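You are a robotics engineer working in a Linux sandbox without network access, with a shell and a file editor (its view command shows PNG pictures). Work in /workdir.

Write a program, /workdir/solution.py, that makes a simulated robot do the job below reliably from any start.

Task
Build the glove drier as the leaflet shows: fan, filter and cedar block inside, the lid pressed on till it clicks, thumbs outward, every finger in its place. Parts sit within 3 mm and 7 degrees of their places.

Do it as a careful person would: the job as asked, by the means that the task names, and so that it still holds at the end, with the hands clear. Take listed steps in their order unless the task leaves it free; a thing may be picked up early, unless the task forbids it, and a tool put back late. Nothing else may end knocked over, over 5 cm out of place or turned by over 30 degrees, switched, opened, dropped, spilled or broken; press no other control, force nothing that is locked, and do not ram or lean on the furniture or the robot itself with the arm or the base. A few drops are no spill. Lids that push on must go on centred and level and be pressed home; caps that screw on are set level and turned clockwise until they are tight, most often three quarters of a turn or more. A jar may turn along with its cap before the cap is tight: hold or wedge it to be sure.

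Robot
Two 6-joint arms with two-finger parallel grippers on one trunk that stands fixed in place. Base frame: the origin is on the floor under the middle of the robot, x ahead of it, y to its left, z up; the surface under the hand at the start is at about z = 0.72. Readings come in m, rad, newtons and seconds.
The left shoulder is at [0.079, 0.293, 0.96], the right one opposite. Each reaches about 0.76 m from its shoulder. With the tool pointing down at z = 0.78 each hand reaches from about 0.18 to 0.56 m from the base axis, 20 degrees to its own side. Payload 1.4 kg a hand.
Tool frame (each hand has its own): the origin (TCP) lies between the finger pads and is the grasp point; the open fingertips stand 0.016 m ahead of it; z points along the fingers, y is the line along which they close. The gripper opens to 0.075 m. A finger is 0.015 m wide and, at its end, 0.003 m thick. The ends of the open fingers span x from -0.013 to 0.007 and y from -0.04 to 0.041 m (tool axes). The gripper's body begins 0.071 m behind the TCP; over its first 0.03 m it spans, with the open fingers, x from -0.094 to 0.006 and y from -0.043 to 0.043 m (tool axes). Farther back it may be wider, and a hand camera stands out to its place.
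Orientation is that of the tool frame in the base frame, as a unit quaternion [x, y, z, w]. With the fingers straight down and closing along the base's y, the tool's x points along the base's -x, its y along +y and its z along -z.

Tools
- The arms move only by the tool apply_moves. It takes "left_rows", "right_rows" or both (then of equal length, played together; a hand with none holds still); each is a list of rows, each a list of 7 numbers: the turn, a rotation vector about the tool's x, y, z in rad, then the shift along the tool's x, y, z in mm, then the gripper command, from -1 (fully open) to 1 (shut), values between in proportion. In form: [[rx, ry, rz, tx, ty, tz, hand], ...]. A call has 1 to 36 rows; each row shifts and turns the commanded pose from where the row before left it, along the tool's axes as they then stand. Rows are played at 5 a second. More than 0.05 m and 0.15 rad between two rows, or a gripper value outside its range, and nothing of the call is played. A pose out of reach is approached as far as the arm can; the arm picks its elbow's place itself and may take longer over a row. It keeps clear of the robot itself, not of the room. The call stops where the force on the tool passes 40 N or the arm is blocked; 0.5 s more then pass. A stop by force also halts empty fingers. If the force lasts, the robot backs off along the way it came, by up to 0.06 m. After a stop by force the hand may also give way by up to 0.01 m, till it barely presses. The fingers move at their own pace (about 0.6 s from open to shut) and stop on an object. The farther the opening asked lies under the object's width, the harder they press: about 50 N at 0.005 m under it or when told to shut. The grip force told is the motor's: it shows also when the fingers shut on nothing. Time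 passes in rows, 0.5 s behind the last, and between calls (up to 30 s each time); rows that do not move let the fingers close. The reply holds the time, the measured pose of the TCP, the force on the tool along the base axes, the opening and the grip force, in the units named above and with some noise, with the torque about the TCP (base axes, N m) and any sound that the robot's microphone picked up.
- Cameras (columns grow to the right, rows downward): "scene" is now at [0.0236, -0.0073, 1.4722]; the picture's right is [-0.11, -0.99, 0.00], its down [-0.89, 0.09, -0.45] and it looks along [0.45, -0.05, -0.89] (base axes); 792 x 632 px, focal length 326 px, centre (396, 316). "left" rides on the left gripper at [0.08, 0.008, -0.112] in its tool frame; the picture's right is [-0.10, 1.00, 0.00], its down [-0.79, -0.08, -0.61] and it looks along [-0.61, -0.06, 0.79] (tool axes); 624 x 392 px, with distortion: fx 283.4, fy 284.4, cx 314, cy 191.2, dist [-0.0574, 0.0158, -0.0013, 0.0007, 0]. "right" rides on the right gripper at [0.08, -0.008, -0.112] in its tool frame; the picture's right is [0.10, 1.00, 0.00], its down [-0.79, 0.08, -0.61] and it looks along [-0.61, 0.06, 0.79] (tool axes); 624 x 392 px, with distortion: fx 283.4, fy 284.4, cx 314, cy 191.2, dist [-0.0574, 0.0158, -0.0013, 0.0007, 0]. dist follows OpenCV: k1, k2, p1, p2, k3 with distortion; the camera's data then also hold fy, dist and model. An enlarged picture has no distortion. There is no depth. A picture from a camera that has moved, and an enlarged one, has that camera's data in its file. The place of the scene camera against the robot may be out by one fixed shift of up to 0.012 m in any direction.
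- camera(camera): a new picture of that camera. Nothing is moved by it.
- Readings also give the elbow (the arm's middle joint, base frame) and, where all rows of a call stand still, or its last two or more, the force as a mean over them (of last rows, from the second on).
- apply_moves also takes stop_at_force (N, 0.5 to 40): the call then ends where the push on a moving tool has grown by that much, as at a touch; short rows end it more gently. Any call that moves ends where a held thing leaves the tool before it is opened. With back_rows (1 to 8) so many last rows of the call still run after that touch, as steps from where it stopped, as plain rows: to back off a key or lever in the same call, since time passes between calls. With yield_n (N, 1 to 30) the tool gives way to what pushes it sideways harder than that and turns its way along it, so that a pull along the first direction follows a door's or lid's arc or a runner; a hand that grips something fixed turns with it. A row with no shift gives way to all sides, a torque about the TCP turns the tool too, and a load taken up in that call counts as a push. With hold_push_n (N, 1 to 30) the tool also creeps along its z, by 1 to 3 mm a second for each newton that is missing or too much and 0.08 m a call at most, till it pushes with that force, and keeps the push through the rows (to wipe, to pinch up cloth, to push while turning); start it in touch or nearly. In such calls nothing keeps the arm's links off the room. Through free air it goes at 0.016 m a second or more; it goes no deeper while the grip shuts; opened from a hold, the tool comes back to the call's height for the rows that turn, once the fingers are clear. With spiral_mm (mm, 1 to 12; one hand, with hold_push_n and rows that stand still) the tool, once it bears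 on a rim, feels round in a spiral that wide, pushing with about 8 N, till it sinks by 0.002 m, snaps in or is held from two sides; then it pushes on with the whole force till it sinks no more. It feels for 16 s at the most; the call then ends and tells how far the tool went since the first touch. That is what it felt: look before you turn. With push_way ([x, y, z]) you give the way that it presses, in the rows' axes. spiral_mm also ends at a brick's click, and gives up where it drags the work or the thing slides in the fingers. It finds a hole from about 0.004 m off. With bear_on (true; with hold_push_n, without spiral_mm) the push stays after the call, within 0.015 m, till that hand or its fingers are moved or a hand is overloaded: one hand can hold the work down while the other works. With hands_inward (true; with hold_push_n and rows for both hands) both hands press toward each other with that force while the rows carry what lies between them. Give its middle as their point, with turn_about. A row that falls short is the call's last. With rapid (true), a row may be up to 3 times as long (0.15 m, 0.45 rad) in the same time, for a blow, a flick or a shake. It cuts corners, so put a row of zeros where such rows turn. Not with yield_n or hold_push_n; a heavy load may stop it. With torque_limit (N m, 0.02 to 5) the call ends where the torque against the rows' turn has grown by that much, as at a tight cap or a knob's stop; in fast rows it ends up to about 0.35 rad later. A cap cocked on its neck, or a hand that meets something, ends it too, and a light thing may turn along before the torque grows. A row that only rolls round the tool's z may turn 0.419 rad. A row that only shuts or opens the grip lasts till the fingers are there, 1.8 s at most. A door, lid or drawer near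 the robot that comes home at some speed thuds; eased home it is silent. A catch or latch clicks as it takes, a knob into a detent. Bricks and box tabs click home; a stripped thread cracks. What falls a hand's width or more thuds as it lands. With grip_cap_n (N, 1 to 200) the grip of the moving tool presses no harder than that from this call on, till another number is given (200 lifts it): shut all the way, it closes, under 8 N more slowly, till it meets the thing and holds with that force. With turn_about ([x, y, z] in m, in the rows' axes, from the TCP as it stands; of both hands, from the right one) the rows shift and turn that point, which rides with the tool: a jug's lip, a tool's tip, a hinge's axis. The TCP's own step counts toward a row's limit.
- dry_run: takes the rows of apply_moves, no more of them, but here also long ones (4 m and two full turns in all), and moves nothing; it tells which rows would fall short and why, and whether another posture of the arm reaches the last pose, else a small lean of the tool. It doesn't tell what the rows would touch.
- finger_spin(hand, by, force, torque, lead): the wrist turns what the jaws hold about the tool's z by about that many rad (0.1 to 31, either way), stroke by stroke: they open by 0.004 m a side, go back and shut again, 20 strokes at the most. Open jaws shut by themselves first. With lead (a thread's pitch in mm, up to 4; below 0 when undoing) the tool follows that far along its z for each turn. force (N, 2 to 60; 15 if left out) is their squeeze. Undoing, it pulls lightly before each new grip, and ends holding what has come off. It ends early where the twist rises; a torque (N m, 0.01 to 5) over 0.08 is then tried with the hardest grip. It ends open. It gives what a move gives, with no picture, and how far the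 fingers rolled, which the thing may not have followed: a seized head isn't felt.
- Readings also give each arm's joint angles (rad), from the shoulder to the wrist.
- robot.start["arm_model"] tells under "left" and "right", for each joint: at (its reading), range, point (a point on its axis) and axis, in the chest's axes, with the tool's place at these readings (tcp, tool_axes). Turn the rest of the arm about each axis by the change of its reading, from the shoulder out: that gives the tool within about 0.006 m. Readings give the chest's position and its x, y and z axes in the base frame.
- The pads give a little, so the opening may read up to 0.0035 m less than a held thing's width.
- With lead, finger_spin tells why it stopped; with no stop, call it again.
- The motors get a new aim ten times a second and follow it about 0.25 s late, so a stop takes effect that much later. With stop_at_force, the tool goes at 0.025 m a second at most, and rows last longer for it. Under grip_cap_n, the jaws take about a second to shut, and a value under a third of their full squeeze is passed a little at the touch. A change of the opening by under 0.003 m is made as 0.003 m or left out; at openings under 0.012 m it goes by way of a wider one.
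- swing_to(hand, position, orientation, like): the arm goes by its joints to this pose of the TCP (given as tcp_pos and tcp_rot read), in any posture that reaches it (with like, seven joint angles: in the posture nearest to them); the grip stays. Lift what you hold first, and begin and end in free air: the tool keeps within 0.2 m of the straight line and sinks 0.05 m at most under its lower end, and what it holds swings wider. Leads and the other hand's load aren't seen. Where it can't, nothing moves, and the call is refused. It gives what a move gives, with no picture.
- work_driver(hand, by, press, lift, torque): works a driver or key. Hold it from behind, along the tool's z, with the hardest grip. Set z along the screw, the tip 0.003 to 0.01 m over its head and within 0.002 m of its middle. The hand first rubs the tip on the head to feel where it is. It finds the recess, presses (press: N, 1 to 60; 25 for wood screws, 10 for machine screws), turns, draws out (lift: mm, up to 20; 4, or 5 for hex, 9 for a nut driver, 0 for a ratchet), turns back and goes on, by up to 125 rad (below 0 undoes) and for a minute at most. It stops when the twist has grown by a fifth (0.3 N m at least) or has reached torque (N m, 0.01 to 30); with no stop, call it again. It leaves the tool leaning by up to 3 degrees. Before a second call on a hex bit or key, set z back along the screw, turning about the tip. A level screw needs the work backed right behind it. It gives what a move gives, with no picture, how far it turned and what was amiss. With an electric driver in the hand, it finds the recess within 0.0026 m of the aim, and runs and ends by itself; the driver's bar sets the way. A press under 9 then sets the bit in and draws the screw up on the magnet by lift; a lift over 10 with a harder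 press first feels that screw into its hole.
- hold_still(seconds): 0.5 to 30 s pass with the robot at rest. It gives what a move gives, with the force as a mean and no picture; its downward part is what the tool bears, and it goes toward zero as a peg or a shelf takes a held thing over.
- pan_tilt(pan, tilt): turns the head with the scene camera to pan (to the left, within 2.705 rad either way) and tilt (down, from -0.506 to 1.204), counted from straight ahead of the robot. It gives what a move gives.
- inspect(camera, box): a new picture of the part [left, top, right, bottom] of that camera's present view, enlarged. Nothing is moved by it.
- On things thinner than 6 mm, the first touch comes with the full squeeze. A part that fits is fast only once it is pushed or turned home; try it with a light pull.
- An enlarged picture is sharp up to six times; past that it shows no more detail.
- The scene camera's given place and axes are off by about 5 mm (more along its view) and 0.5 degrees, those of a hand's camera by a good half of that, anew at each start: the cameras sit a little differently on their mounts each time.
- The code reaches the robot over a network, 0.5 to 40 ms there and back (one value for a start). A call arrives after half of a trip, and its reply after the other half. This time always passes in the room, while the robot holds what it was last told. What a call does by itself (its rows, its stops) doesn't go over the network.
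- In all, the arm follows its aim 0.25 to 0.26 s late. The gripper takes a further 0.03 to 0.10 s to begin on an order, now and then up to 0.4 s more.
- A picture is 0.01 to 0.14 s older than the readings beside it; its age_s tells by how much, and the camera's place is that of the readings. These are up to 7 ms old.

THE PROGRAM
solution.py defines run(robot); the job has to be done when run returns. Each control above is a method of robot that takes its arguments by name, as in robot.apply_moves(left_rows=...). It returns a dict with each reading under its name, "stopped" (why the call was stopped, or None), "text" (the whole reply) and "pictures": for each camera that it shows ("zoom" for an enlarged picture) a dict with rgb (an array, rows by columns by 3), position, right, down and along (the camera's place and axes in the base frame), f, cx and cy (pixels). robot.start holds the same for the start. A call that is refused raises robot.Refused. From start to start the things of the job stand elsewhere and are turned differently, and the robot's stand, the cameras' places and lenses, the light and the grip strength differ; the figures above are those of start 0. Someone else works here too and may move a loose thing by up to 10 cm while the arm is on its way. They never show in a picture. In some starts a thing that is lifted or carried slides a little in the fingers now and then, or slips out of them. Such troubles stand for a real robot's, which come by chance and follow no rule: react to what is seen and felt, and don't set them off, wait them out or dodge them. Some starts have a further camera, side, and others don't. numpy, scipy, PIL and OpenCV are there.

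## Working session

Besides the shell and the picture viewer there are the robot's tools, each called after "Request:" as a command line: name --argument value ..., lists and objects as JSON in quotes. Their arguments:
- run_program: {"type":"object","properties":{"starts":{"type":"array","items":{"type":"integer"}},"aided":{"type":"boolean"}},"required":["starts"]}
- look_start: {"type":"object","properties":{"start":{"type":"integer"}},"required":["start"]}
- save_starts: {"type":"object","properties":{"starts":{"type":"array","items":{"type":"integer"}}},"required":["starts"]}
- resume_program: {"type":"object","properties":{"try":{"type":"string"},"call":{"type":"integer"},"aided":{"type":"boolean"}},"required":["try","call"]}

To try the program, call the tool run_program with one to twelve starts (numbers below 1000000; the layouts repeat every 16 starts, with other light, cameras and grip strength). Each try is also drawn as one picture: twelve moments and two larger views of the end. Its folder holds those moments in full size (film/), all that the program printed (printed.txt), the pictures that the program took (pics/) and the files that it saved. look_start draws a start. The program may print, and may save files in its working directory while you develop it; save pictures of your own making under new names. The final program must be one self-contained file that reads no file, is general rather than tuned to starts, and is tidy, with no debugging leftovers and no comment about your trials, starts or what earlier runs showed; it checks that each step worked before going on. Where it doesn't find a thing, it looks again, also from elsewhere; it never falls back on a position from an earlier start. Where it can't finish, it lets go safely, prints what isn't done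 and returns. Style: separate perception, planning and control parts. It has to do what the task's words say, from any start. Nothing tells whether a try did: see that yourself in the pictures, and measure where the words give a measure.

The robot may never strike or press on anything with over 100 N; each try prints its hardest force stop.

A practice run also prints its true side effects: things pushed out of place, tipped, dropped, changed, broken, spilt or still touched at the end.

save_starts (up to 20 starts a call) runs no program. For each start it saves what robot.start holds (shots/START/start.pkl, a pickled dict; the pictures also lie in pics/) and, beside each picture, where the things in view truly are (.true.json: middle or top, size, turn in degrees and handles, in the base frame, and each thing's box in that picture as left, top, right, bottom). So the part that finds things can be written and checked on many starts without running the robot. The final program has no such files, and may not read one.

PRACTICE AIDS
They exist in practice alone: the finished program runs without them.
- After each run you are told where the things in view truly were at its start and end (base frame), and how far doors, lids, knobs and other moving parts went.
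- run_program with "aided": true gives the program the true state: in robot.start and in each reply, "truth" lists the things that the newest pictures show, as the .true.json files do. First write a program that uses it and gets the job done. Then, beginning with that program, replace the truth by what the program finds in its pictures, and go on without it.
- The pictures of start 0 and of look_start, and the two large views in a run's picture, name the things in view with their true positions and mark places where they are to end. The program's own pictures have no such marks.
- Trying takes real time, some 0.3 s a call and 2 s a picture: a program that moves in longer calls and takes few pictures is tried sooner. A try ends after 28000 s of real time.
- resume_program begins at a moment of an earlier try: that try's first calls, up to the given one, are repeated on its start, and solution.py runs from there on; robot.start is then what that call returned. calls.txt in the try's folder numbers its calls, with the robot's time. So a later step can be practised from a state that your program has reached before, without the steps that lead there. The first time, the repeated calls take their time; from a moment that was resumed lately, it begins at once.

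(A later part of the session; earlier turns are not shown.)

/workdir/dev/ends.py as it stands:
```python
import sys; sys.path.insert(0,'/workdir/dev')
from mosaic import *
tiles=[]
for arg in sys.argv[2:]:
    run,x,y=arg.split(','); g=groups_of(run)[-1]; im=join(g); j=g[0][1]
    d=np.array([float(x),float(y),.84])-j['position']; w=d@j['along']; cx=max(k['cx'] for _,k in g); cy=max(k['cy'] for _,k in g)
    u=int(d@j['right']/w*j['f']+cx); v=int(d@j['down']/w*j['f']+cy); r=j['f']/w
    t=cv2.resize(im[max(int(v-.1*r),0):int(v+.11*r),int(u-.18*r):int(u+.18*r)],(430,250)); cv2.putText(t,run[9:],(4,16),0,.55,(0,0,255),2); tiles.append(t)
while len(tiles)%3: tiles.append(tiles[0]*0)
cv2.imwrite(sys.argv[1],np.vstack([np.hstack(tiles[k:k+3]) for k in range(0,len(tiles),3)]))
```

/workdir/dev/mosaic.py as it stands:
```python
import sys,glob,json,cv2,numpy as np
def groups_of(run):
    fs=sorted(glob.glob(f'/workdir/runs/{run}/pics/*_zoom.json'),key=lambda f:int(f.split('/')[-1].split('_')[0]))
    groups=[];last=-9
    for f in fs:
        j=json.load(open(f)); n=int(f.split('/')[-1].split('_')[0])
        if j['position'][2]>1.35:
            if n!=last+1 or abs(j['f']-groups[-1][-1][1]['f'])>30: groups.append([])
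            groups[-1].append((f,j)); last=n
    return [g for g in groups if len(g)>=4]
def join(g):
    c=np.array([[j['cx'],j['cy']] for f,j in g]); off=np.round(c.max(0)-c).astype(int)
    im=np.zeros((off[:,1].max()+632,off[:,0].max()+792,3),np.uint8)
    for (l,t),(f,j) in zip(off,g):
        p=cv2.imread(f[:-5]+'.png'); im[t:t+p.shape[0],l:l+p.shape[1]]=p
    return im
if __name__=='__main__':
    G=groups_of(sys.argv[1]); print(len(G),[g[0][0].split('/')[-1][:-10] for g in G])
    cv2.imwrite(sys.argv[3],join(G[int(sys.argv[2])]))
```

Request:
run_program --starts '[20000,21010,22003,23012,24005,25014,26007,27017,28011,29020,30014,31023]'

```text
start 20000: the program ran to its end; ended at 1403 s after 1312 calls; force stops 0; side effects: none; picture: runs/045_start20000/film.png
truly, at the start (base frame, m): glove drier base middle [0.47, 0.0, 0.752], turned -90.0 degrees; fan wheel middle [0.417, 0.377, 0.741], turned 118.0 degrees; air filter middle [0.407, -0.45, 0.743], turned -176.0 degrees; cedar block middle [0.262, -0.438, 0.741], turned -174.0 degrees; wrist tube middle [0.248, 0.256, 0.758], turned 47.0 degrees; drier palm middle [0.303, 0.202, 0.768], turned 180.0 degrees; little finger tube middle [0.615, 0.081, 0.745], turned -97.0 degrees; medium finger tube middle [0.33, 0.286, 0.761], turned 118.0 degrees; long finger tube middle [0.525, 0.195, 0.766], turned -90.0 degrees; medium finger tube middle [0.589, -0.013, 0.752], turned 60.0 degrees; thumb tube middle [0.302, 0.339, 0.753], turned 152.0 degrees; wrist tube middle [0.254, -0.376, 0.758], turned 45.0 degrees; drier palm middle [0.392, -0.288, 0.768], turned 68.0 degrees; little finger tube middle [0.422, -0.165, 0.754], turned 26.0 degrees; medium finger tube middle [0.575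, 0.128, 0.761], turned -97.0 degrees; long finger tube middle [0.525, -0.395, 0.766], turned -90.0 degrees
truly, at the end (base frame, m): glove drier base middle [0.47, 0.0, 0.752], turned -90.0 degrees; fan wheel middle [0.47, 0.0, 0.753], turned -16.0 degrees; air filter middle [0.47, -0.08, 0.752], turned -90.0 degrees; cedar block middle [0.47, 0.088, 0.749], turned -90.0 degrees; wrist tube middle [0.47, 0.072, 0.809], turned 90.0 degrees; drier palm middle [0.47, 0.085, 0.859], turned 90.0 degrees; little finger tube middle [0.47, 0.036, 0.907], turned 144.0 degrees; medium finger tube middle [0.471, -0.061, 0.914], turned 147.0 degrees; long finger tube middle [0.47, 0.083, 0.92], turned -152.0 degrees; medium finger tube middle [0.47, 0.107, 0.914], turned 179.0 degrees; thumb tube middle [0.47, 0.135, 0.882], turned -163.0 degrees; wrist tube middle [0.47, -0.073, 0.809], turned 90.0 degrees; drier palm middle [0.47, -0.086, 0.859], turned -90.0 degrees; little finger tube middle [0.471, -0.037, 0.907], turned -111.0 degrees; medium finger tube middle [0.47, 0.059, 0.914], turned -6.0 degrees; long finger tube middle [0.47, -0.085, 0.92], turned 45.0 degrees
lid: the lid isn't seen where it was
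the lid isn't where it was
the glove drier is built

start 21010: the program ran to its end; ended at 1562 s after 1502 calls; force stops 0; side effects: none; picture: runs/045_start21010/film.png
truly, at the start (base frame, m): glove drier base middle [0.42, -0.05, 0.752], turned -90.0 degrees; fan wheel middle [0.212, 0.259, 0.741], turned 27.0 degrees; air filter middle [0.363, -0.259, 0.744], turned -4.0 degrees; cedar block middle [0.309, -0.336, 0.741], turned 118.0 degrees; wrist tube middle [0.495, 0.376, 0.758], turned -1.0 degrees; drier palm middle [0.311, 0.315, 0.768], turned 99.0 degrees; little finger tube middle [0.576, 0.104, 0.745], turned 81.0 degrees; medium finger tube middle [0.349, 0.156, 0.761], turned 112.0 degrees; long finger tube middle [0.475, 0.145, 0.766], turned -90.0 degrees; medium finger tube middle [0.42, 0.251, 0.761], turned -119.0 degrees; thumb tube middle [0.314, 0.221, 0.753], turned -21.0 degrees; wrist tube middle [0.308, -0.233, 0.758], turned -24.0 degrees; drier palm middle [0.264, -0.544, 0.734], turned -17.0 degrees; little finger tube middle [0.363, -0.461, 0.754], turned -109.0 degrees; medium finger tube middle [0.525, 0.058, 0.761], turned -116.0 degrees; long finger tube middle [0.475, -0.445, 0.766], turned -90.0 degrees
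truly, at the end (base frame, m): glove drier base middle [0.421, -0.051, 0.752], turned -90.0 degrees; air filter middle [0.421, -0.131, 0.752], turned -90.0 degrees; cedar block middle [0.421, 0.037, 0.749], turned -90.0 degrees; wrist tube middle [0.421, 0.021, 0.809], turned -91.0 degrees; drier palm middle [0.421, 0.035, 0.859], turned 89.0 degrees; little finger tube middle [0.42, -0.015, 0.907], turned -99.0 degrees; medium finger tube middle [0.421, -0.111, 0.914], turned 143.0 degrees; long finger tube middle [0.42, 0.033, 0.92], turned -107.0 degrees; medium finger tube middle [0.421, 0.01, 0.914], turned -123.0 degrees; thumb tube middle [0.421, 0.085, 0.882], turned 36.0 degrees; wrist tube middle [0.421, -0.123, 0.809], turned 89.0 degrees; drier palm middle [0.42, -0.137, 0.859], turned -91.0 degrees; little finger tube middle [0.421, -0.087, 0.907], turned 44.0 degrees; medium finger tube middle [0.421, 0.057, 0.914], turned 77.0 degrees; long finger tube middle [0.42, -0.135, 0.92], turned 74.0 degrees; medium finger tube middle [0.42, -0.159, 0.914], turned 132.0 degrees
cedar block: the cedar block doesn't sit right
the glove drier is built

start 22003: the program ran to its end; ended at 1694 s after 1537 calls; force stops 0; side effects: none; picture: runs/045_start22003/film.png
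truly, at the start (base frame, m): glove drier base middle [0.47, 0.0, 0.752], turned -90.0 degrees; fan wheel middle [0.567, 0.437, 0.741], turned 135.0 degrees; air filter middle [0.279, -0.465, 0.73], turned 90.0 degrees; cedar block middle [0.288, -0.333, 0.741], turned -96.0 degrees; wrist tube middle [0.365, 0.201, 0.758], turned 174.0 degrees; drier palm middle [0.411, 0.509, 0.734], turned -12.0 degrees; little finger tube middle [0.491, 0.318, 0.754], turned 95.0 degrees; medium finger tube middle [0.413, 0.206, 0.761], turned -78.0 degrees; long finger tube middle [0.525, 0.195, 0.766], turned -90.0 degrees; medium finger tube middle [0.61, 0.069, 0.752], turned 95.0 degrees; thumb tube middle [0.246, 0.289, 0.753], turned -86.0 degrees; wrist tube middle [0.45, -0.278, 0.758], turned -50.0 degrees; drier palm middle [0.463, -0.438, 0.768], turned -173.0 degrees; little finger tube middle [0.416, -0.175, 0.754], turned -1.0 degrees; medium finger tube middle [0.487, -0.16, 0.761], turned -178.0 degrees; long finger tube middle [0.525, -0.395, 0.766], turned -90.0 degrees
truly, at the end (base frame, m): glove drier base middle [0.47, 0.0, 0.752], turned -90.0 degrees; fan wheel middle [0.47, 0.0, 0.753], turned 60.0 degrees; wrist tube middle [0.471, 0.072, 0.809], turned 91.0 degrees; drier palm middle [0.471, -0.085, 0.859], turned -90.0 degrees; little finger tube middle [0.471, 0.036, 0.907], turned 125.0 degrees; medium finger tube middle [0.47, 0.108, 0.914], turned -47.0 degrees; long finger tube middle [0.471, 0.084, 0.92], turned -118.0 degrees; medium finger tube middle [0.471, 0.06, 0.914], turned 126.0 degrees; thumb tube middle [0.47, 0.136, 0.882], turned 68.0 degrees; wrist tube middle [0.471, -0.072, 0.809], turned -90.0 degrees; drier palm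 middle [0.471, 0.086, 0.859], turned 91.0 degrees; little finger tube middle [0.471, -0.036, 0.907], turned 0.0 degrees; medium finger tube middle [0.471, -0.06, 0.914], turned -178.0 degrees; long finger tube middle [0.471, -0.084, 0.92], turned 31.0 degrees; medium finger tube middle [0.471, -0.108, 0.914], turned 147.0 degrees; thumb tube middle [0.471, -0.136, 0.882], turned 22.0 degrees
the thumb isn't where it was
left wrist tube: the wrist tube isn't seen where it was
the wrist tube isn't where it was
the glove drier is built

start 23012: the program ran to its end; ended at 1872 s after 1784 calls; force stops 0; side effects: none; picture: runs/045_start23012/film.png
truly, at the start (base frame, m): glove drier base middle [0.42, -0.05, 0.752], turned -90.0 degrees; fan wheel middle [0.202, 0.211, 0.741], turned -95.0 degrees; air filter middle [0.252, -0.44, 0.744], turned -166.0 degrees; cedar block middle [0.198, -0.239, 0.741], turned -7.0 degrees; wrist tube middle [0.294, 0.302, 0.758], turned -102.0 degrees; drier palm middle [0.289, 0.186, 0.768], turned 74.0 degrees; little finger tube middle [0.5, -0.051, 0.754], turned 37.0 degrees; medium finger tube middle [0.252, 0.398, 0.752], turned 153.0 degrees; long finger tube middle [0.475, 0.145, 0.766], turned -90.0 degrees; medium finger tube middle [0.483, 0.257, 0.761], turned -96.0 degrees; thumb tube middle [0.344, 0.306, 0.753], turned 105.0 degrees; wrist tube middle [0.358, -0.231, 0.758], turned 57.0 degrees; drier palm middle [0.397, -0.555, 0.734], turned 174.0 degrees; little finger tube middle [0.252, -0.266, 0.754], turned -175.0 degrees; medium finger tube middle [0.526, -0.299, 0.761], turned 28.0 degrees; long finger tube middle [0.475, -0.445, 0.766], turned -90.0 degrees
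truly, at the end (base frame, m): glove drier base middle [0.421, -0.05, 0.752], turned -90.0 degrees; wrist tube middle [0.421, 0.022, 0.809], turned 91.0 degrees; drier palm middle [0.421, 0.035, 0.859], turned 90.0 degrees; little finger tube middle [0.42, -0.087, 0.907], turned 52.0 degrees; medium finger tube middle [0.421, 0.01, 0.914], turned -132.0 degrees; long finger tube middle [0.421, 0.033, 0.92], turned -105.0 degrees; medium finger tube middle [0.421, 0.057, 0.914], turned -38.0 degrees; thumb tube middle [0.421, 0.085, 0.882], turned -179.0 degrees; wrist tube middle [0.42, -0.123, 0.809], turned 90.0 degrees; drier palm middle [0.421, -0.136, 0.859], turned -90.0 degrees; little finger tube middle [0.421, -0.015, 0.907], turned 111.0 degrees; medium finger tube middle [0.42, -0.111, 0.914], turned 43.0 degrees; long finger tube middle [0.42, -0.134, 0.92], turned 33.0 degrees; medium finger tube middle [0.421, -0.159, 0.914], turned 63.0 degrees; thumb tube middle [0.421, -0.187, 0.882], turned 51.0 degrees; glove drier lid middle [0.421, -0.05, 0.785], turned -90.0 degrees
cedar block: the right arm was stopped: stopped in row 5 (right hand): the held thing left the tool; the commanded pose is now the measured one
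cedar block: the right arm was stopped: stopped in row 6 (right hand): the held thing left the tool; the commanded pose is now the measured one
the glove drier is built

start 24005: the program ran to its end; ended at 1573 s after 1569 calls; force stops 0; side effects: none; picture: runs/045_start24005/film.png
truly, at the start (base frame, m): glove drier base middle [0.42, 0.05, 0.752], turned -90.0 degrees; fan wheel middle [0.23, 0.422, 0.741], turned -32.0 degrees; air filter middle [0.258, -0.137, 0.744], turned -123.0 degrees; cedar block middle [0.182, -0.262, 0.738], turned -82.0 degrees; wrist tube middle [0.291, 0.315, 0.758], turned -79.0 degrees; drier palm middle [0.361, 0.391, 0.769], turned -82.0 degrees; little finger tube middle [0.521, 0.218, 0.754], turned -113.0 degrees; medium finger tube middle [0.294, 0.417, 0.761], turned -165.0 degrees; long finger tube middle [0.475, 0.245, 0.766], turned -90.0 degrees; medium finger tube middle [0.555, 0.259, 0.752], turned -90.0 degrees; thumb tube middle [0.514, 0.444, 0.753], turned -15.0 degrees; wrist tube middle [0.317, -0.206, 0.758], turned -168.0 degrees; drier palm middle [0.375, -0.364, 0.768], turned -97.0 degrees; little finger tube middle [0.455, -0.398, 0.745], turned 168.0 degrees; medium finger tube middle [0.517, 0.097, 0.761], turned 52.0 degrees; long finger tube middle [0.475, -0.345, 0.766], turned -90.0 degrees
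truly, at the end (base frame, m): glove drier base middle [0.421, 0.05, 0.752], turned -90.0 degrees; fan wheel middle [0.421, 0.05, 0.753], turned 12.0 degrees; air filter middle [0.42, -0.03, 0.752], turned 90.0 degrees; wrist tube middle [0.421, 0.122, 0.809], turned -90.0 degrees; drier palm middle [0.42, 0.136, 0.859], turned 90.0 degrees; little finger tube middle [0.421, 0.086, 0.907], turned -145.0 degrees; medium finger tube middle [0.421, 0.11, 0.914], turned -120.0 degrees; long finger tube middle [0.42, 0.134, 0.92], turned -122.0 degrees; medium finger tube middle [0.421, -0.01, 0.914], turned -106.0 degrees; thumb tube middle [0.421, 0.186, 0.882], turned -44.0 degrees; wrist tube middle [0.421, -0.022, 0.809], turned -90.0 degrees; drier palm middle [0.42, -0.035, 0.859], turned -91.0 degrees; little finger tube middle [0.421, 0.014, 0.907], turned -133.0 degrees; medium finger tube middle [0.421, 0.158, 0.914], turned -101.0 degrees; long finger tube middle [0.42, -0.034, 0.92], turned 57.0 degrees; medium finger tube middle [0.42, -0.058, 0.914], turned 135.0 degrees
fan: the fan isn't seen where it was
fan: the fan isn't seen where it was
the glove drier is built

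start 25014: the program ran to its end; ended at 1265 s after 1114 calls; force stops 0; side effects: none; picture: runs/045_start25014/film.png
truly, at the start (base frame, m): glove drier base middle [0.47, 0.0, 0.752], turned -90.0 degrees; fan wheel middle [0.427, 0.251, 0.741], turned 8.0 degrees; air filter middle [0.364, -0.265, 0.744], turned -165.0 degrees; cedar block middle [0.435, -0.21, 0.741], turned -66.0 degrees; wrist tube middle [0.285, 0.429, 0.758], turned 44.0 degrees; drier palm middle [0.576, 0.417, 0.768], turned -120.0 degrees; little finger tube middle [0.568, 0.086, 0.754], turned 113.0 degrees; medium finger tube middle [0.388, 0.417, 0.761], turned 174.0 degrees; long finger tube middle [0.525, 0.195, 0.766], turned -90.0 degrees; medium finger tube middle [0.493, 0.225, 0.761], turned 163.0 degrees; thumb tube middle [0.362, 0.223, 0.753], turned 31.0 degrees; wrist tube middle [0.287, -0.218, 0.758], turned -109.0 degrees; drier palm middle [0.289, -0.432, 0.768], turned 149.0 degrees; little finger tube middle [0.307, -0.163, 0.754], turned 180.0 degrees; medium finger tube middle [0.485, -0.258, 0.761], turned -128.0 degrees; long finger tube middle [0.525, -0.395, 0.766], turned -90.0 degrees
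truly, at the end (base frame, m): glove drier base middle [0.471, 0.0, 0.752], turned -90.0 degrees; fan wheel middle [0.471, 0.0, 0.753], turned -98.0 degrees; wrist tube middle [0.471, 0.072, 0.809], turned 90.0 degrees; drier palm middle [0.47, 0.086, 0.859], turned 91.0 degrees; little finger tube middle [0.471, 0.037, 0.907], turned -50.0 degrees; medium finger tube middle [0.471, 0.06, 0.914], turned -156.0 degrees; long finger tube middle [0.47, 0.085, 0.92], turned -134.0 degrees; medium finger tube middle [0.47, 0.108, 0.914], turned 148.0 degrees; thumb tube middle [0.47, -0.136, 0.882], turned 49.0 degrees; wrist tube middle [0.47, -0.072, 0.809], turned 90.0 degrees; drier palm middle [0.47, -0.086, 0.859], turned -90.0 degrees; little finger tube middle [0.47, -0.036, 0.907], turned 28.0 degrees; medium finger tube middle [0.47, -0.108, 0.914], turned -57.0 degrees; long finger tube middle [0.47, -0.084, 0.92], turned -1.0 degrees; medium finger tube middle [0.47, -0.06, 0.914], turned -165.0 degrees; thumb tube middle [0.469, 0.136, 0.882], turned -50.0 degrees
the glove drier is built

start 26007: the program ran to its end; ended at 1840 s after 1706 calls; force stops 0; side effects: none; picture: runs/045_start26007/film.png
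truly, at the start (base frame, m): glove drier base middle [0.47, 0.0, 0.752], turned -90.0 degrees; fan wheel middle [0.267, 0.395, 0.741], turned -172.0 degrees; air filter middle [0.309, -0.416, 0.744], turned -112.0 degrees; cedar block middle [0.439, -0.2, 0.741], turned -168.0 degrees; wrist tube middle [0.388, 0.275, 0.758], turned 151.0 degrees; drier palm middle [0.451, 0.407, 0.768], turned -87.0 degrees; little finger tube middle [0.588, 0.03, 0.745], turned 150.0 degrees; medium finger tube middle [0.388, 0.473, 0.728], turned -176.0 degrees; long finger tube middle [0.525, 0.195, 0.766], turned -90.0 degrees; medium finger tube middle [0.466, 0.234, 0.761], turned -76.0 degrees; thumb tube middle [0.212, 0.291, 0.729], turned 86.0 degrees; wrist tube middle [0.255, -0.352, 0.758], turned 69.0 degrees; drier palm middle [0.423, -0.437, 0.768], turned -88.0 degrees; little finger tube middle [0.353, -0.339, 0.754], turned -169.0 degrees; medium finger tube middle [0.611, -0.008, 0.737], turned -82.0 degrees; long finger tube middle [0.525, -0.395, 0.766], turned -90.0 degrees
truly, at the end (base frame, m): glove drier base middle [0.471, 0.0, 0.752], turned -90.0 degrees; fan wheel middle [0.471, 0.0, 0.753], turned -124.0 degrees; cedar block middle [0.47, 0.088, 0.749], turned -90.0 degrees; wrist tube middle [0.471, 0.073, 0.809], turned 90.0 degrees; drier palm middle [0.47, 0.086, 0.859], turned 91.0 degrees; little finger tube middle [0.471, 0.037, 0.907], turned -27.0 degrees; medium finger tube middle [0.472, -0.107, 0.914], turned -153.0 degrees; long finger tube middle [0.47, 0.085, 0.92], turned -149.0 degrees; medium finger tube middle [0.471, 0.06, 0.914], turned -75.0 degrees; thumb tube middle [0.472, -0.135, 0.882], turned -3.0 degrees; wrist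 tube middle [0.471, -0.072, 0.809], turned -89.0 degrees; drier palm middle [0.471, -0.085, 0.859], turned -89.0 degrees; little finger tube middle [0.471, -0.035, 0.907], turned -33.0 degrees; medium finger tube middle [0.471, -0.06, 0.914], turned 10.0 degrees; long finger tube middle [0.471, -0.083, 0.92], turned 31.0 degrees; medium finger tube middle [0.47, 0.109, 0.914], turned -147.0 degrees
cedar block: the medium finger stands otherwise than was thought
fan: the left arm was stopped: stopped in row 7 (left hand): the held thing left the tool; the commanded pose is now the measured one
lid: the right arm was stopped: stopped in row 7 (right hand): the held thing left the tool; the commanded pose is now the measured one
left wrist tube: the wrist tube isn't seen where it was
the wrist tube isn't where it was
the thumb isn't where it was
the glove drier is built

start 27017: the program ran to its end; ended at 1442 s after 1380 calls; force stops 0; side effects: none; picture: runs/045_start27017/film.png
truly, at the start (base frame, m): glove drier base middle [0.42, -0.05, 0.752], turned -90.0 degrees; fan wheel middle [0.22, 0.23, 0.741], turned -4.0 degrees; air filter middle [0.23, -0.277, 0.744], turned -67.0 degrees; cedar block middle [0.425, -0.399, 0.741], turned 55.0 degrees; wrist tube middle [0.386, 0.137, 0.758], turned -147.0 degrees; drier palm middle [0.377, 0.375, 0.768], turned 110.0 degrees; little finger tube middle [0.556, 0.249, 0.727], turned 88.0 degrees; medium finger tube middle [0.508, 0.312, 0.761], turned 137.0 degrees; long finger tube middle [0.475, 0.145, 0.766], turned -90.0 degrees; medium finger tube middle [0.523, 0.123, 0.761], turned -20.0 degrees; thumb tube middle [0.232, 0.332, 0.753], turned -62.0 degrees; wrist tube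 middle [0.322, -0.298, 0.758], turned 83.0 degrees; drier palm middle [0.389, -0.218, 0.768], turned 0.0 degrees; little finger tube middle [0.277, -0.219, 0.754], turned -66.0 degrees; medium finger tube middle [0.546, -0.06, 0.752], turned 52.0 degrees; long finger tube middle [0.475, -0.445, 0.766], turned -90.0 degrees
truly, at the end (base frame, m): glove drier base middle [0.42, -0.05, 0.752], turned -90.0 degrees; cedar block middle [0.421, 0.038, 0.749], turned 90.0 degrees; wrist tube middle [0.42, 0.021, 0.809], turned 89.0 degrees; drier palm middle [0.421, 0.035, 0.859], turned 89.0 degrees; little finger tube middle [0.42, -0.086, 0.907], turned -17.0 degrees; medium finger tube middle [0.421, 0.009, 0.914], turned -43.0 degrees; long finger tube middle [0.421, 0.033, 0.92], turned -105.0 degrees; medium finger tube middle [0.422, 0.057, 0.914], turned -12.0 degrees; thumb tube middle [0.422, 0.085, 0.882], turned -62.0 degrees; wrist tube middle [0.42, -0.122, 0.809], turned 90.0 degrees; drier palm middle [0.42, -0.135, 0.859], turned -90.0 degrees; little finger tube middle [0.421, -0.015, 0.907], turned 146.0 degrees; medium finger tube middle [0.42, -0.157, 0.914], turned 96.0 degrees; long finger tube middle [0.42, -0.133, 0.92], turned 46.0 degrees; medium finger tube middle [0.42, -0.11, 0.914], turned -143.0 degrees; thumb tube middle [0.419, -0.186, 0.882], turned 57.0 degrees
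the glove drier is built

start 28011: the program ran to its end; ended at 1465 s after 1293 calls; force stops 0; side effects: none; picture: runs/045_start28011/film.png
truly, at the start (base frame, m): glove drier base middle [0.47, 0.0, 0.752], turned -90.0 degrees; fan wheel middle [0.592, 0.406, 0.738], turned 166.0 degrees; air filter middle [0.27, -0.335, 0.744], turned -19.0 degrees; cedar block middle [0.286, -0.447, 0.739], turned -81.0 degrees; wrist tube middle [0.521, 0.401, 0.758], turned -100.0 degrees; drier palm middle [0.413, 0.219, 0.768], turned 146.0 degrees; little finger tube middle [0.607, 0.226, 0.728], turned -94.0 degrees; medium finger tube middle [0.408, 0.311, 0.761], turned -79.0 degrees; long finger tube middle [0.525, 0.195, 0.766], turned -90.0 degrees; medium finger tube middle [0.6, 0.161, 0.752], turned -122.0 degrees; thumb tube middle [0.457, 0.332, 0.753], turned 59.0 degrees; wrist tube middle [0.375, -0.285, 0.758], turned 69.0 degrees; drier palm middle [0.457, -0.356, 0.768], turned -79.0 degrees; little finger tube middle [0.354, -0.339, 0.754], turned 53.0 degrees; medium finger tube middle [0.565, -0.044, 0.761], turned 148.0 degrees; long finger tube middle [0.525, -0.395, 0.766], turned -90.0 degrees
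truly, at the end (base frame, m): glove drier base middle [0.471, 0.0, 0.752], turned -90.0 degrees; fan wheel middle [0.471, 0.0, 0.753], turned 131.0 degrees; wrist tube middle [0.471, 0.072, 0.809], turned -90.0 degrees; drier palm middle [0.471, 0.086, 0.859], turned 89.0 degrees; little finger tube middle [0.471, -0.036, 0.907], turned -145.0 degrees; medium finger tube middle [0.472, 0.108, 0.914], turned -81.0 degrees; long finger tube middle [0.471, 0.084, 0.92], turned -123.0 degrees; medium finger tube middle [0.471, 0.06, 0.914], turned 177.0 degrees; thumb tube middle [0.471, 0.136, 0.882], turned 87.0 degrees; wrist tube middle [0.471, -0.072, 0.809], turned 90.0 degrees; drier palm middle [0.47, -0.085, 0.859], turned -91.0 degrees; little finger tube middle [0.47, 0.036, 0.907], turned 8.0 degrees; medium finger tube middle [0.47, -0.107, 0.914], turned 61.0 degrees; long finger tube middle [0.47, -0.083, 0.92], turned 57.0 degrees; medium finger tube middle [0.471, -0.06, 0.914], turned -17.0 degrees; thumb tube middle [0.469, -0.135, 0.882], turned 140.0 degrees
the glove drier is built

start 29020: the program ran to its end; ended at 1547 s after 1387 calls; force stops 0; side effects: none; picture: runs/045_start29020/film.png
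truly, at the start (base frame, m): glove drier base middle [0.47, -0.05, 0.752], turned -90.0 degrees; fan wheel middle [0.266, 0.231, 0.741], turned -159.0 degrees; air filter middle [0.355, -0.431, 0.744], turned -45.0 degrees; cedar block middle [0.27, -0.338, 0.741], turned -100.0 degrees; wrist tube middle [0.374, 0.411, 0.754], turned 106.0 degrees; drier palm middle [0.44, 0.194, 0.768], turned -105.0 degrees; little finger tube middle [0.505, 0.113, 0.754], turned 59.0 degrees; medium finger tube middle [0.456, 0.352, 0.761], turned 26.0 degrees; long finger tube middle [0.525, 0.145, 0.766], turned -90.0 degrees; medium finger tube middle [0.558, 0.254, 0.761], turned 36.0 degrees; thumb tube middle [0.256, 0.321, 0.753], turned -172.0 degrees; wrist tube middle [0.348, -0.346, 0.758], turned 120.0 degrees; drier palm middle [0.62, -0.413, 0.734], turned -92.0 degrees; little finger tube middle [0.39, -0.257, 0.754], turned 132.0 degrees; medium finger tube middle [0.59, -0.03, 0.752], turned -90.0 degrees; long finger tube middle [0.525, -0.445, 0.766], turned -90.0 degrees
truly, at the end (base frame, m): glove drier base middle [0.471, -0.05, 0.752], turned -90.0 degrees; fan wheel middle [0.47, -0.05, 0.753], turned 98.0 degrees; wrist tube middle [0.471, 0.022, 0.809], turned -90.0 degrees; drier palm middle [0.471, 0.036, 0.859], turned 90.0 degrees; little finger tube middle [0.47, -0.013, 0.907], turned 118.0 degrees; medium finger tube middle [0.47, 0.011, 0.914], turned -4.0 degrees; long finger tube middle [0.471, 0.035, 0.92], turned -107.0 degrees; medium finger tube middle [0.471, 0.058, 0.914], turned 6.0 degrees; thumb tube middle [0.471, 0.086, 0.882], turned -98.0 degrees; wrist tube middle [0.471, -0.122, 0.809], turned -90.0 degrees; drier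 palm middle [0.47, -0.135, 0.859], turned -91.0 degrees; little finger tube middle [0.471, -0.086, 0.907], turned -108.0 degrees; medium finger tube middle [0.47, -0.158, 0.914], turned -91.0 degrees; long finger tube middle [0.47, -0.134, 0.92], turned -1.0 degrees; medium finger tube middle [0.471, -0.109, 0.914], turned -175.0 degrees; thumb tube middle [0.469, -0.185, 0.882], turned -66.0 degrees
cedar block: there is nowhere to put the thumb as it is held
freeing the right hand: there is nowhere to put the thumb as it is held
the glove drier is built

start 30014: the program ran to its end; ended at 1330 s after 1186 calls; force stops 0; side effects: none; picture: runs/045_start30014/film.png
truly, at the start (base frame, m): glove drier base middle [0.42, -0.05, 0.752], turned -90.0 degrees; fan wheel middle [0.299, 0.192, 0.741], turned -77.0 degrees; air filter middle [0.394, -0.483, 0.744], turned 179.0 degrees; cedar block middle [0.29, -0.374, 0.741], turned 169.0 degrees; wrist tube middle [0.524, 0.305, 0.758], turned 96.0 degrees; drier palm middle [0.219, 0.367, 0.768], turned -128.0 degrees; little finger tube middle [0.522, 0.128, 0.754], turned 53.0 degrees; medium finger tube middle [0.37, 0.378, 0.761], turned 85.0 degrees; long finger tube middle [0.475, 0.145, 0.766], turned -90.0 degrees; medium finger tube middle [0.516, 0.009, 0.761], turned -131.0 degrees; thumb tube middle [0.341, 0.32, 0.753], turned 169.0 degrees; wrist tube middle [0.207, -0.232, 0.758], turned -50.0 degrees; drier palm middle [0.378, -0.263, 0.768], turned -1.0 degrees; little finger tube middle [0.396, -0.373, 0.754], turned -173.0 degrees; medium finger tube middle [0.504, -0.114, 0.761], turned -25.0 degrees; long finger tube middle [0.475, -0.445, 0.766], turned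 -90.0 degrees
truly, at the end (base frame, m): glove drier base middle [0.42, -0.05, 0.752], turned -90.0 degrees; fan wheel middle [0.42, -0.051, 0.753], turned 13.0 degrees; wrist tube middle [0.42, 0.022, 0.809], turned 89.0 degrees; drier palm middle [0.42, 0.035, 0.859], turned 89.0 degrees; little finger tube middle [0.42, -0.014, 0.907], turned 56.0 degrees; medium finger tube middle [0.42, 0.01, 0.914], turned 161.0 degrees; long finger tube middle [0.42, 0.034, 0.92], turned -121.0 degrees; medium finger tube middle [0.421, 0.058, 0.914], turned -135.0 degrees; thumb tube middle [0.42, 0.086, 0.882], turned -119.0 degrees; wrist tube middle [0.42, -0.122, 0.809], turned -91.0 degrees; drier palm middle [0.42, -0.136, 0.859], turned -91.0 degrees; little finger tube middle [0.42, -0.086, 0.907], turned 21.0 degrees; medium finger tube middle [0.419, -0.158, 0.914], turned 79.0 degrees; long finger tube middle [0.419, -0.134, 0.92], turned 75.0 degrees; medium finger tube middle [0.42, -0.11, 0.914], turned -147.0 degrees; thumb tube middle [0.419, -0.186, 0.882], turned -19.0 degrees
the glove drier is built

start 31023: the program ran to its end; ended at 1624 s after 1335 calls; force stops 0; side effects: none; picture: runs/045_start31023/film.png
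truly, at the start (base frame, m): glove drier base middle [0.47, 0.0, 0.752], turned -90.0 degrees; fan wheel middle [0.365, 0.413, 0.741], turned 20.0 degrees; air filter middle [0.369, -0.163, 0.744], turned 95.0 degrees; cedar block middle [0.31, -0.202, 0.741], turned 4.0 degrees; wrist tube middle [0.313, 0.288, 0.758], turned -6.0 degrees; drier palm middle [0.407, 0.22, 0.768], turned -110.0 degrees; little finger tube middle [0.594, 0.145, 0.745], turned -123.0 degrees; medium finger tube middle [0.263, 0.333, 0.761], turned -67.0 degrees; long finger tube middle [0.525, 0.195, 0.766], turned -90.0 degrees; medium finger tube middle [0.611, 0.233, 0.732], turned 73.0 degrees; thumb tube middle [0.606, 0.381, 0.729], turned 83.0 degrees; wrist tube middle [0.439, -0.414, 0.758], turned -65.0 degrees; drier palm middle [0.562, -0.496, 0.734], turned -173.0 degrees; little finger tube middle [0.324, -0.413, 0.754], turned -103.0 degrees; medium finger tube middle [0.624, -0.301, 0.752], turned 89.0 degrees; long finger tube middle [0.525, -0.395, 0.766], turned -90.0 degrees
truly, at the end (base frame, m): glove drier base middle [0.471, 0.0, 0.752], turned -90.0 degrees; fan wheel middle [0.471, 0.0, 0.753], turned 65.0 degrees; wrist tube middle [0.471, 0.072, 0.809], turned 90.0 degrees; drier palm middle [0.471, 0.086, 0.859], turned 90.0 degrees; little finger tube middle [0.471, 0.036, 0.907], turned -157.0 degrees; medium finger tube middle [0.471, 0.06, 0.914], turned 24.0 degrees; long finger tube middle [0.47, 0.084, 0.92], turned -121.0 degrees; medium finger tube middle [0.472, -0.107, 0.914], turned -134.0 degrees; thumb tube middle [0.472, -0.135, 0.882], turned -103.0 degrees; wrist tube middle [0.471, -0.071, 0.809], turned -90.0 degrees; drier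 palm middle [0.472, -0.084, 0.859], turned -90.0 degrees; little finger tube middle [0.472, -0.035, 0.907], turned 46.0 degrees; medium finger tube middle [0.472, -0.059, 0.914], turned 179.0 degrees; long finger tube middle [0.472, -0.083, 0.92], turned 30.0 degrees; medium finger tube middle [0.471, 0.108, 0.914], turned 10.0 degrees; thumb tube middle [0.471, 0.136, 0.882], turned 27.0 degrees
the lid isn't where it was
right thumb: the left arm was stopped: stopped in row 32 (left hand): the held thing left the tool; the commanded pose is now the measured one
the glove drier is built
```

```bash
cd /workdir; A="045_start20000,.47,0 045_start21010,.42,-.05 045_start22003,.47,0 045_start23012,.42,-.05 045_start24005,.42,.05 045_start25014,.47,0 045_start26007,.47,0 045_start27017,.42,-.05 045_start28011,.47,0 045_start29020,.47,-.05 045_start30014,.42,-.05 045_start31023,.47,0"; python3 dev/inside.py /tmp/in45.jpg $A; python3 dev/ends.py /tmp/end45.jpg $A; for r in runs/045_*; do echo $r $(grep -ci -E "snap|click" $r/calls.txt) $(grep -ci thud $r/calls.txt); done; head -c 600 runs/045_start20000/calls.txt
```

```text
runs/045_start20000 0 0
runs/045_start21010 0 0
runs/045_start22003 0 0
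runs/045_start23012 0 0
runs/045_start24005 0 0
runs/045_start25014 0 0
runs/045_start26007 0 0
runs/045_start27017 0 0
runs/045_start28011 0 0
runs/045_start29020 0 0
runs/045_start30014 0 0
runs/045_start31023 0 0
1 3.2 s apply_moves
2 6.0 s apply_moves
3 7.1 s pan_tilt
4 7.1 s camera
5 7.1 s inspect
6 7.1 s inspect
7 7.2 s inspect
8 7.2 s inspect
9 7.2 s inspect
10 7.2 s inspect
11 38.0 s swing_to
12 41.3 s apply_moves
13 41.3 s inspect
14 42.7 s apply_moves
15 42.7 s inspect
16 44.3 s apply_moves
17 44.3 s inspect
18 47.1 s apply_moves
19 47.1 s inspect
20 51.6 s apply_moves
21 51.6 s inspect
22 57.2 s apply_moves
23 57.2 s inspect
24 61.0 s apply_moves
25 61.8 s swing_to
26 65.1 s apply_moves
27 65.1 s inspect
28 66.5 s apply_moves
29 66.5 s inspect
30 68.1 s apply_moves
31 68.2 s inspect
32 71.0 s a
```

View /tmp/in45.jpg

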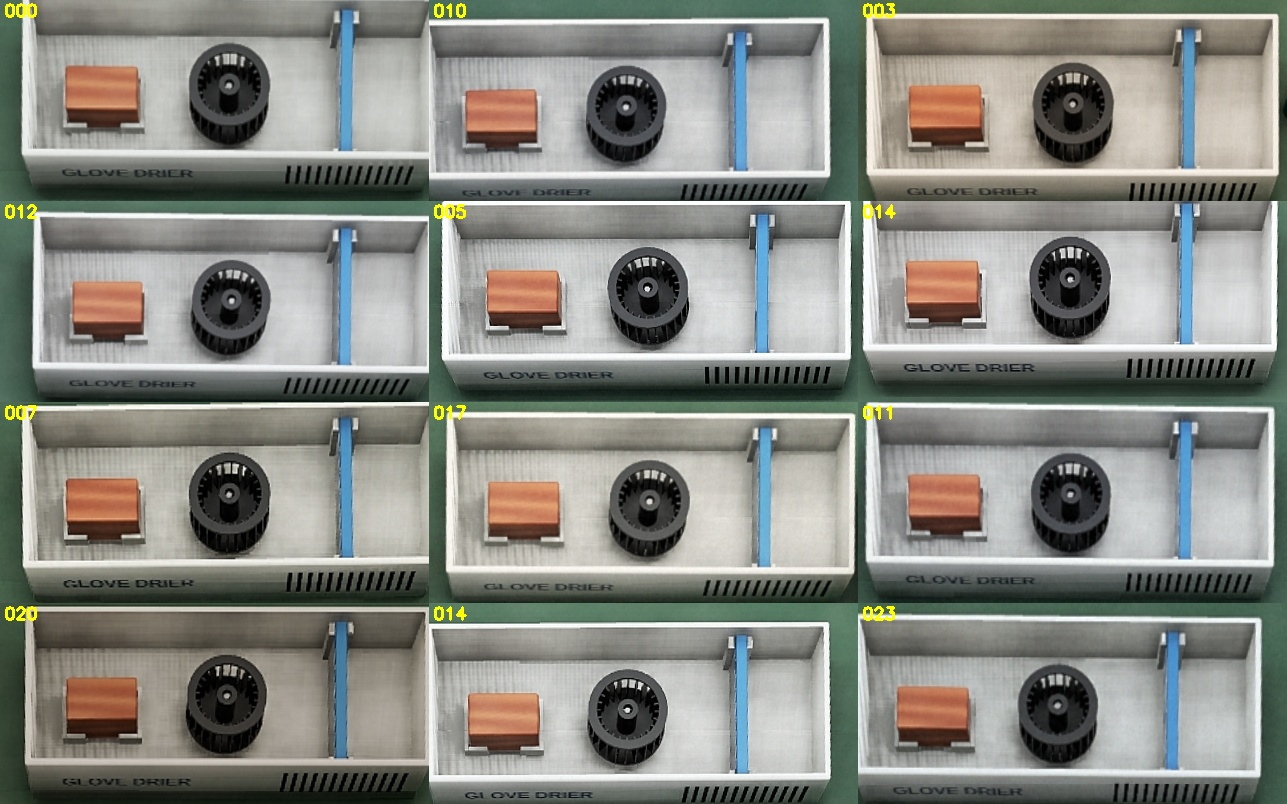

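View /tmp/end45.jpg

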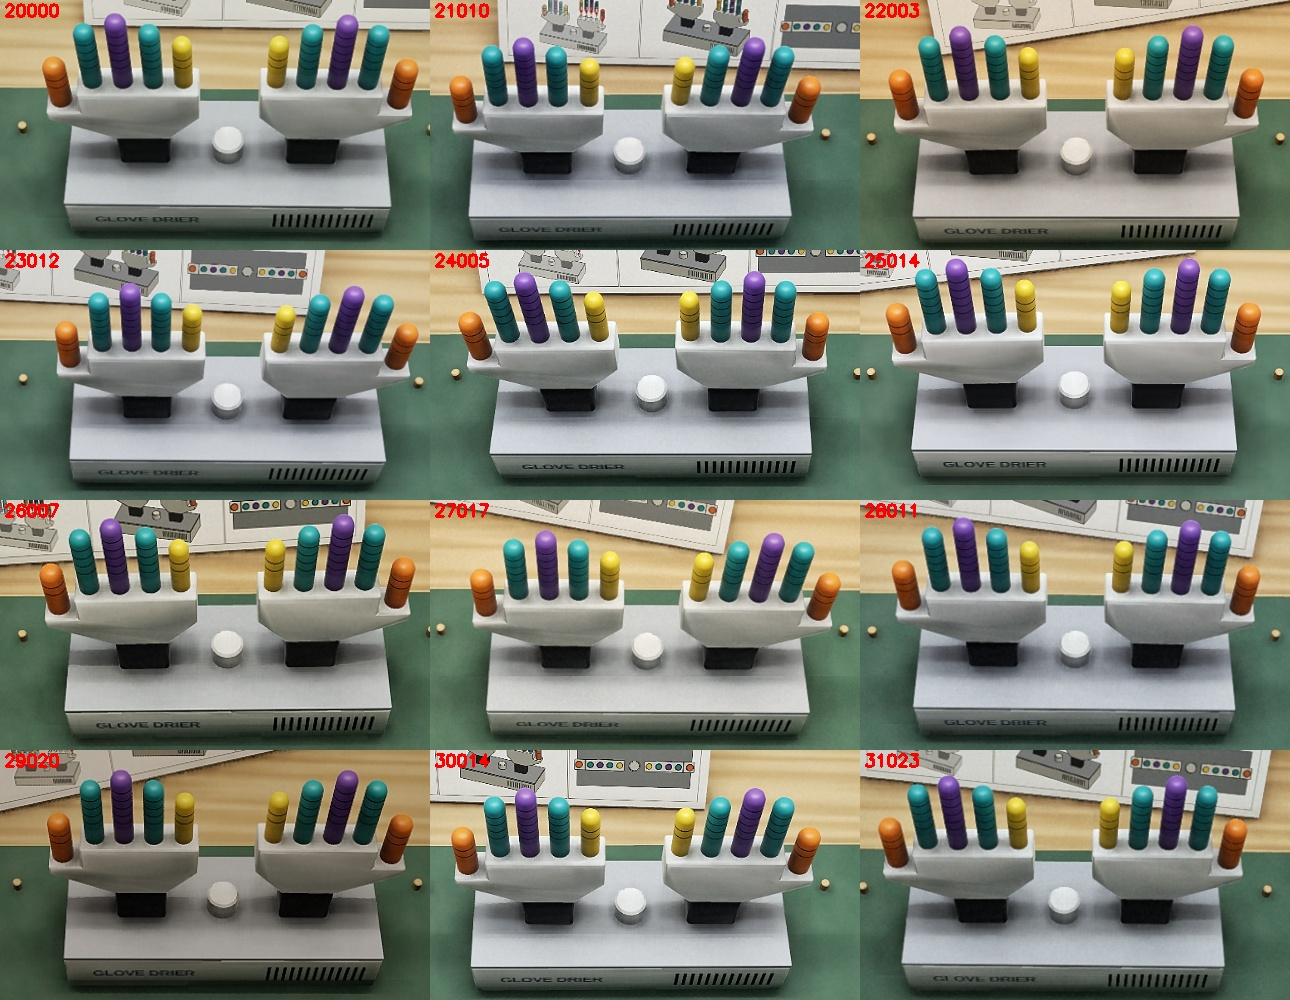

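```bash
cd /workdir; cmp solution.py runs/045_start20000/solution.py && echo "same as tested"; grep -n -E "^(import|from) " solution.py; grep -n -E "open\(|pickle|truth|imwrite|imread|/workdir|/tmp|TODO|debug" solution.py; grep -n "print(" solution.py; echo "--- lid without click:"; grep -l "hasn't clicked" runs/045_*/printed.txt; echo "--- drops:"; grep -c -E "left the tool|left the fingers" runs/045_*/printed.txt
```

```text
same as tested
1:import itertools
3:import cv2
4:import numpy as np
5:from scipy.optimize import least_squares
6:from scipy.spatial import ConvexHull, HalfspaceIntersection
7:from scipy.spatial.transform import Rotation
20:    print(*what)
--- lid without click:
--- drops:
runs/045_start20000/printed.txt:0
runs/045_start21010/printed.txt:0
runs/045_start22003/printed.txt:0
runs/045_start23012/printed.txt:2
runs/045_start24005/printed.txt:0
runs/045_start25014/printed.txt:0
runs/045_start26007/printed.txt:2
runs/045_start27017/printed.txt:0
runs/045_start28011/printed.txt:0
runs/045_start29020/printed.txt:0
runs/045_start30014/printed.txt:0
runs/045_start31023/printed.txt:1
```

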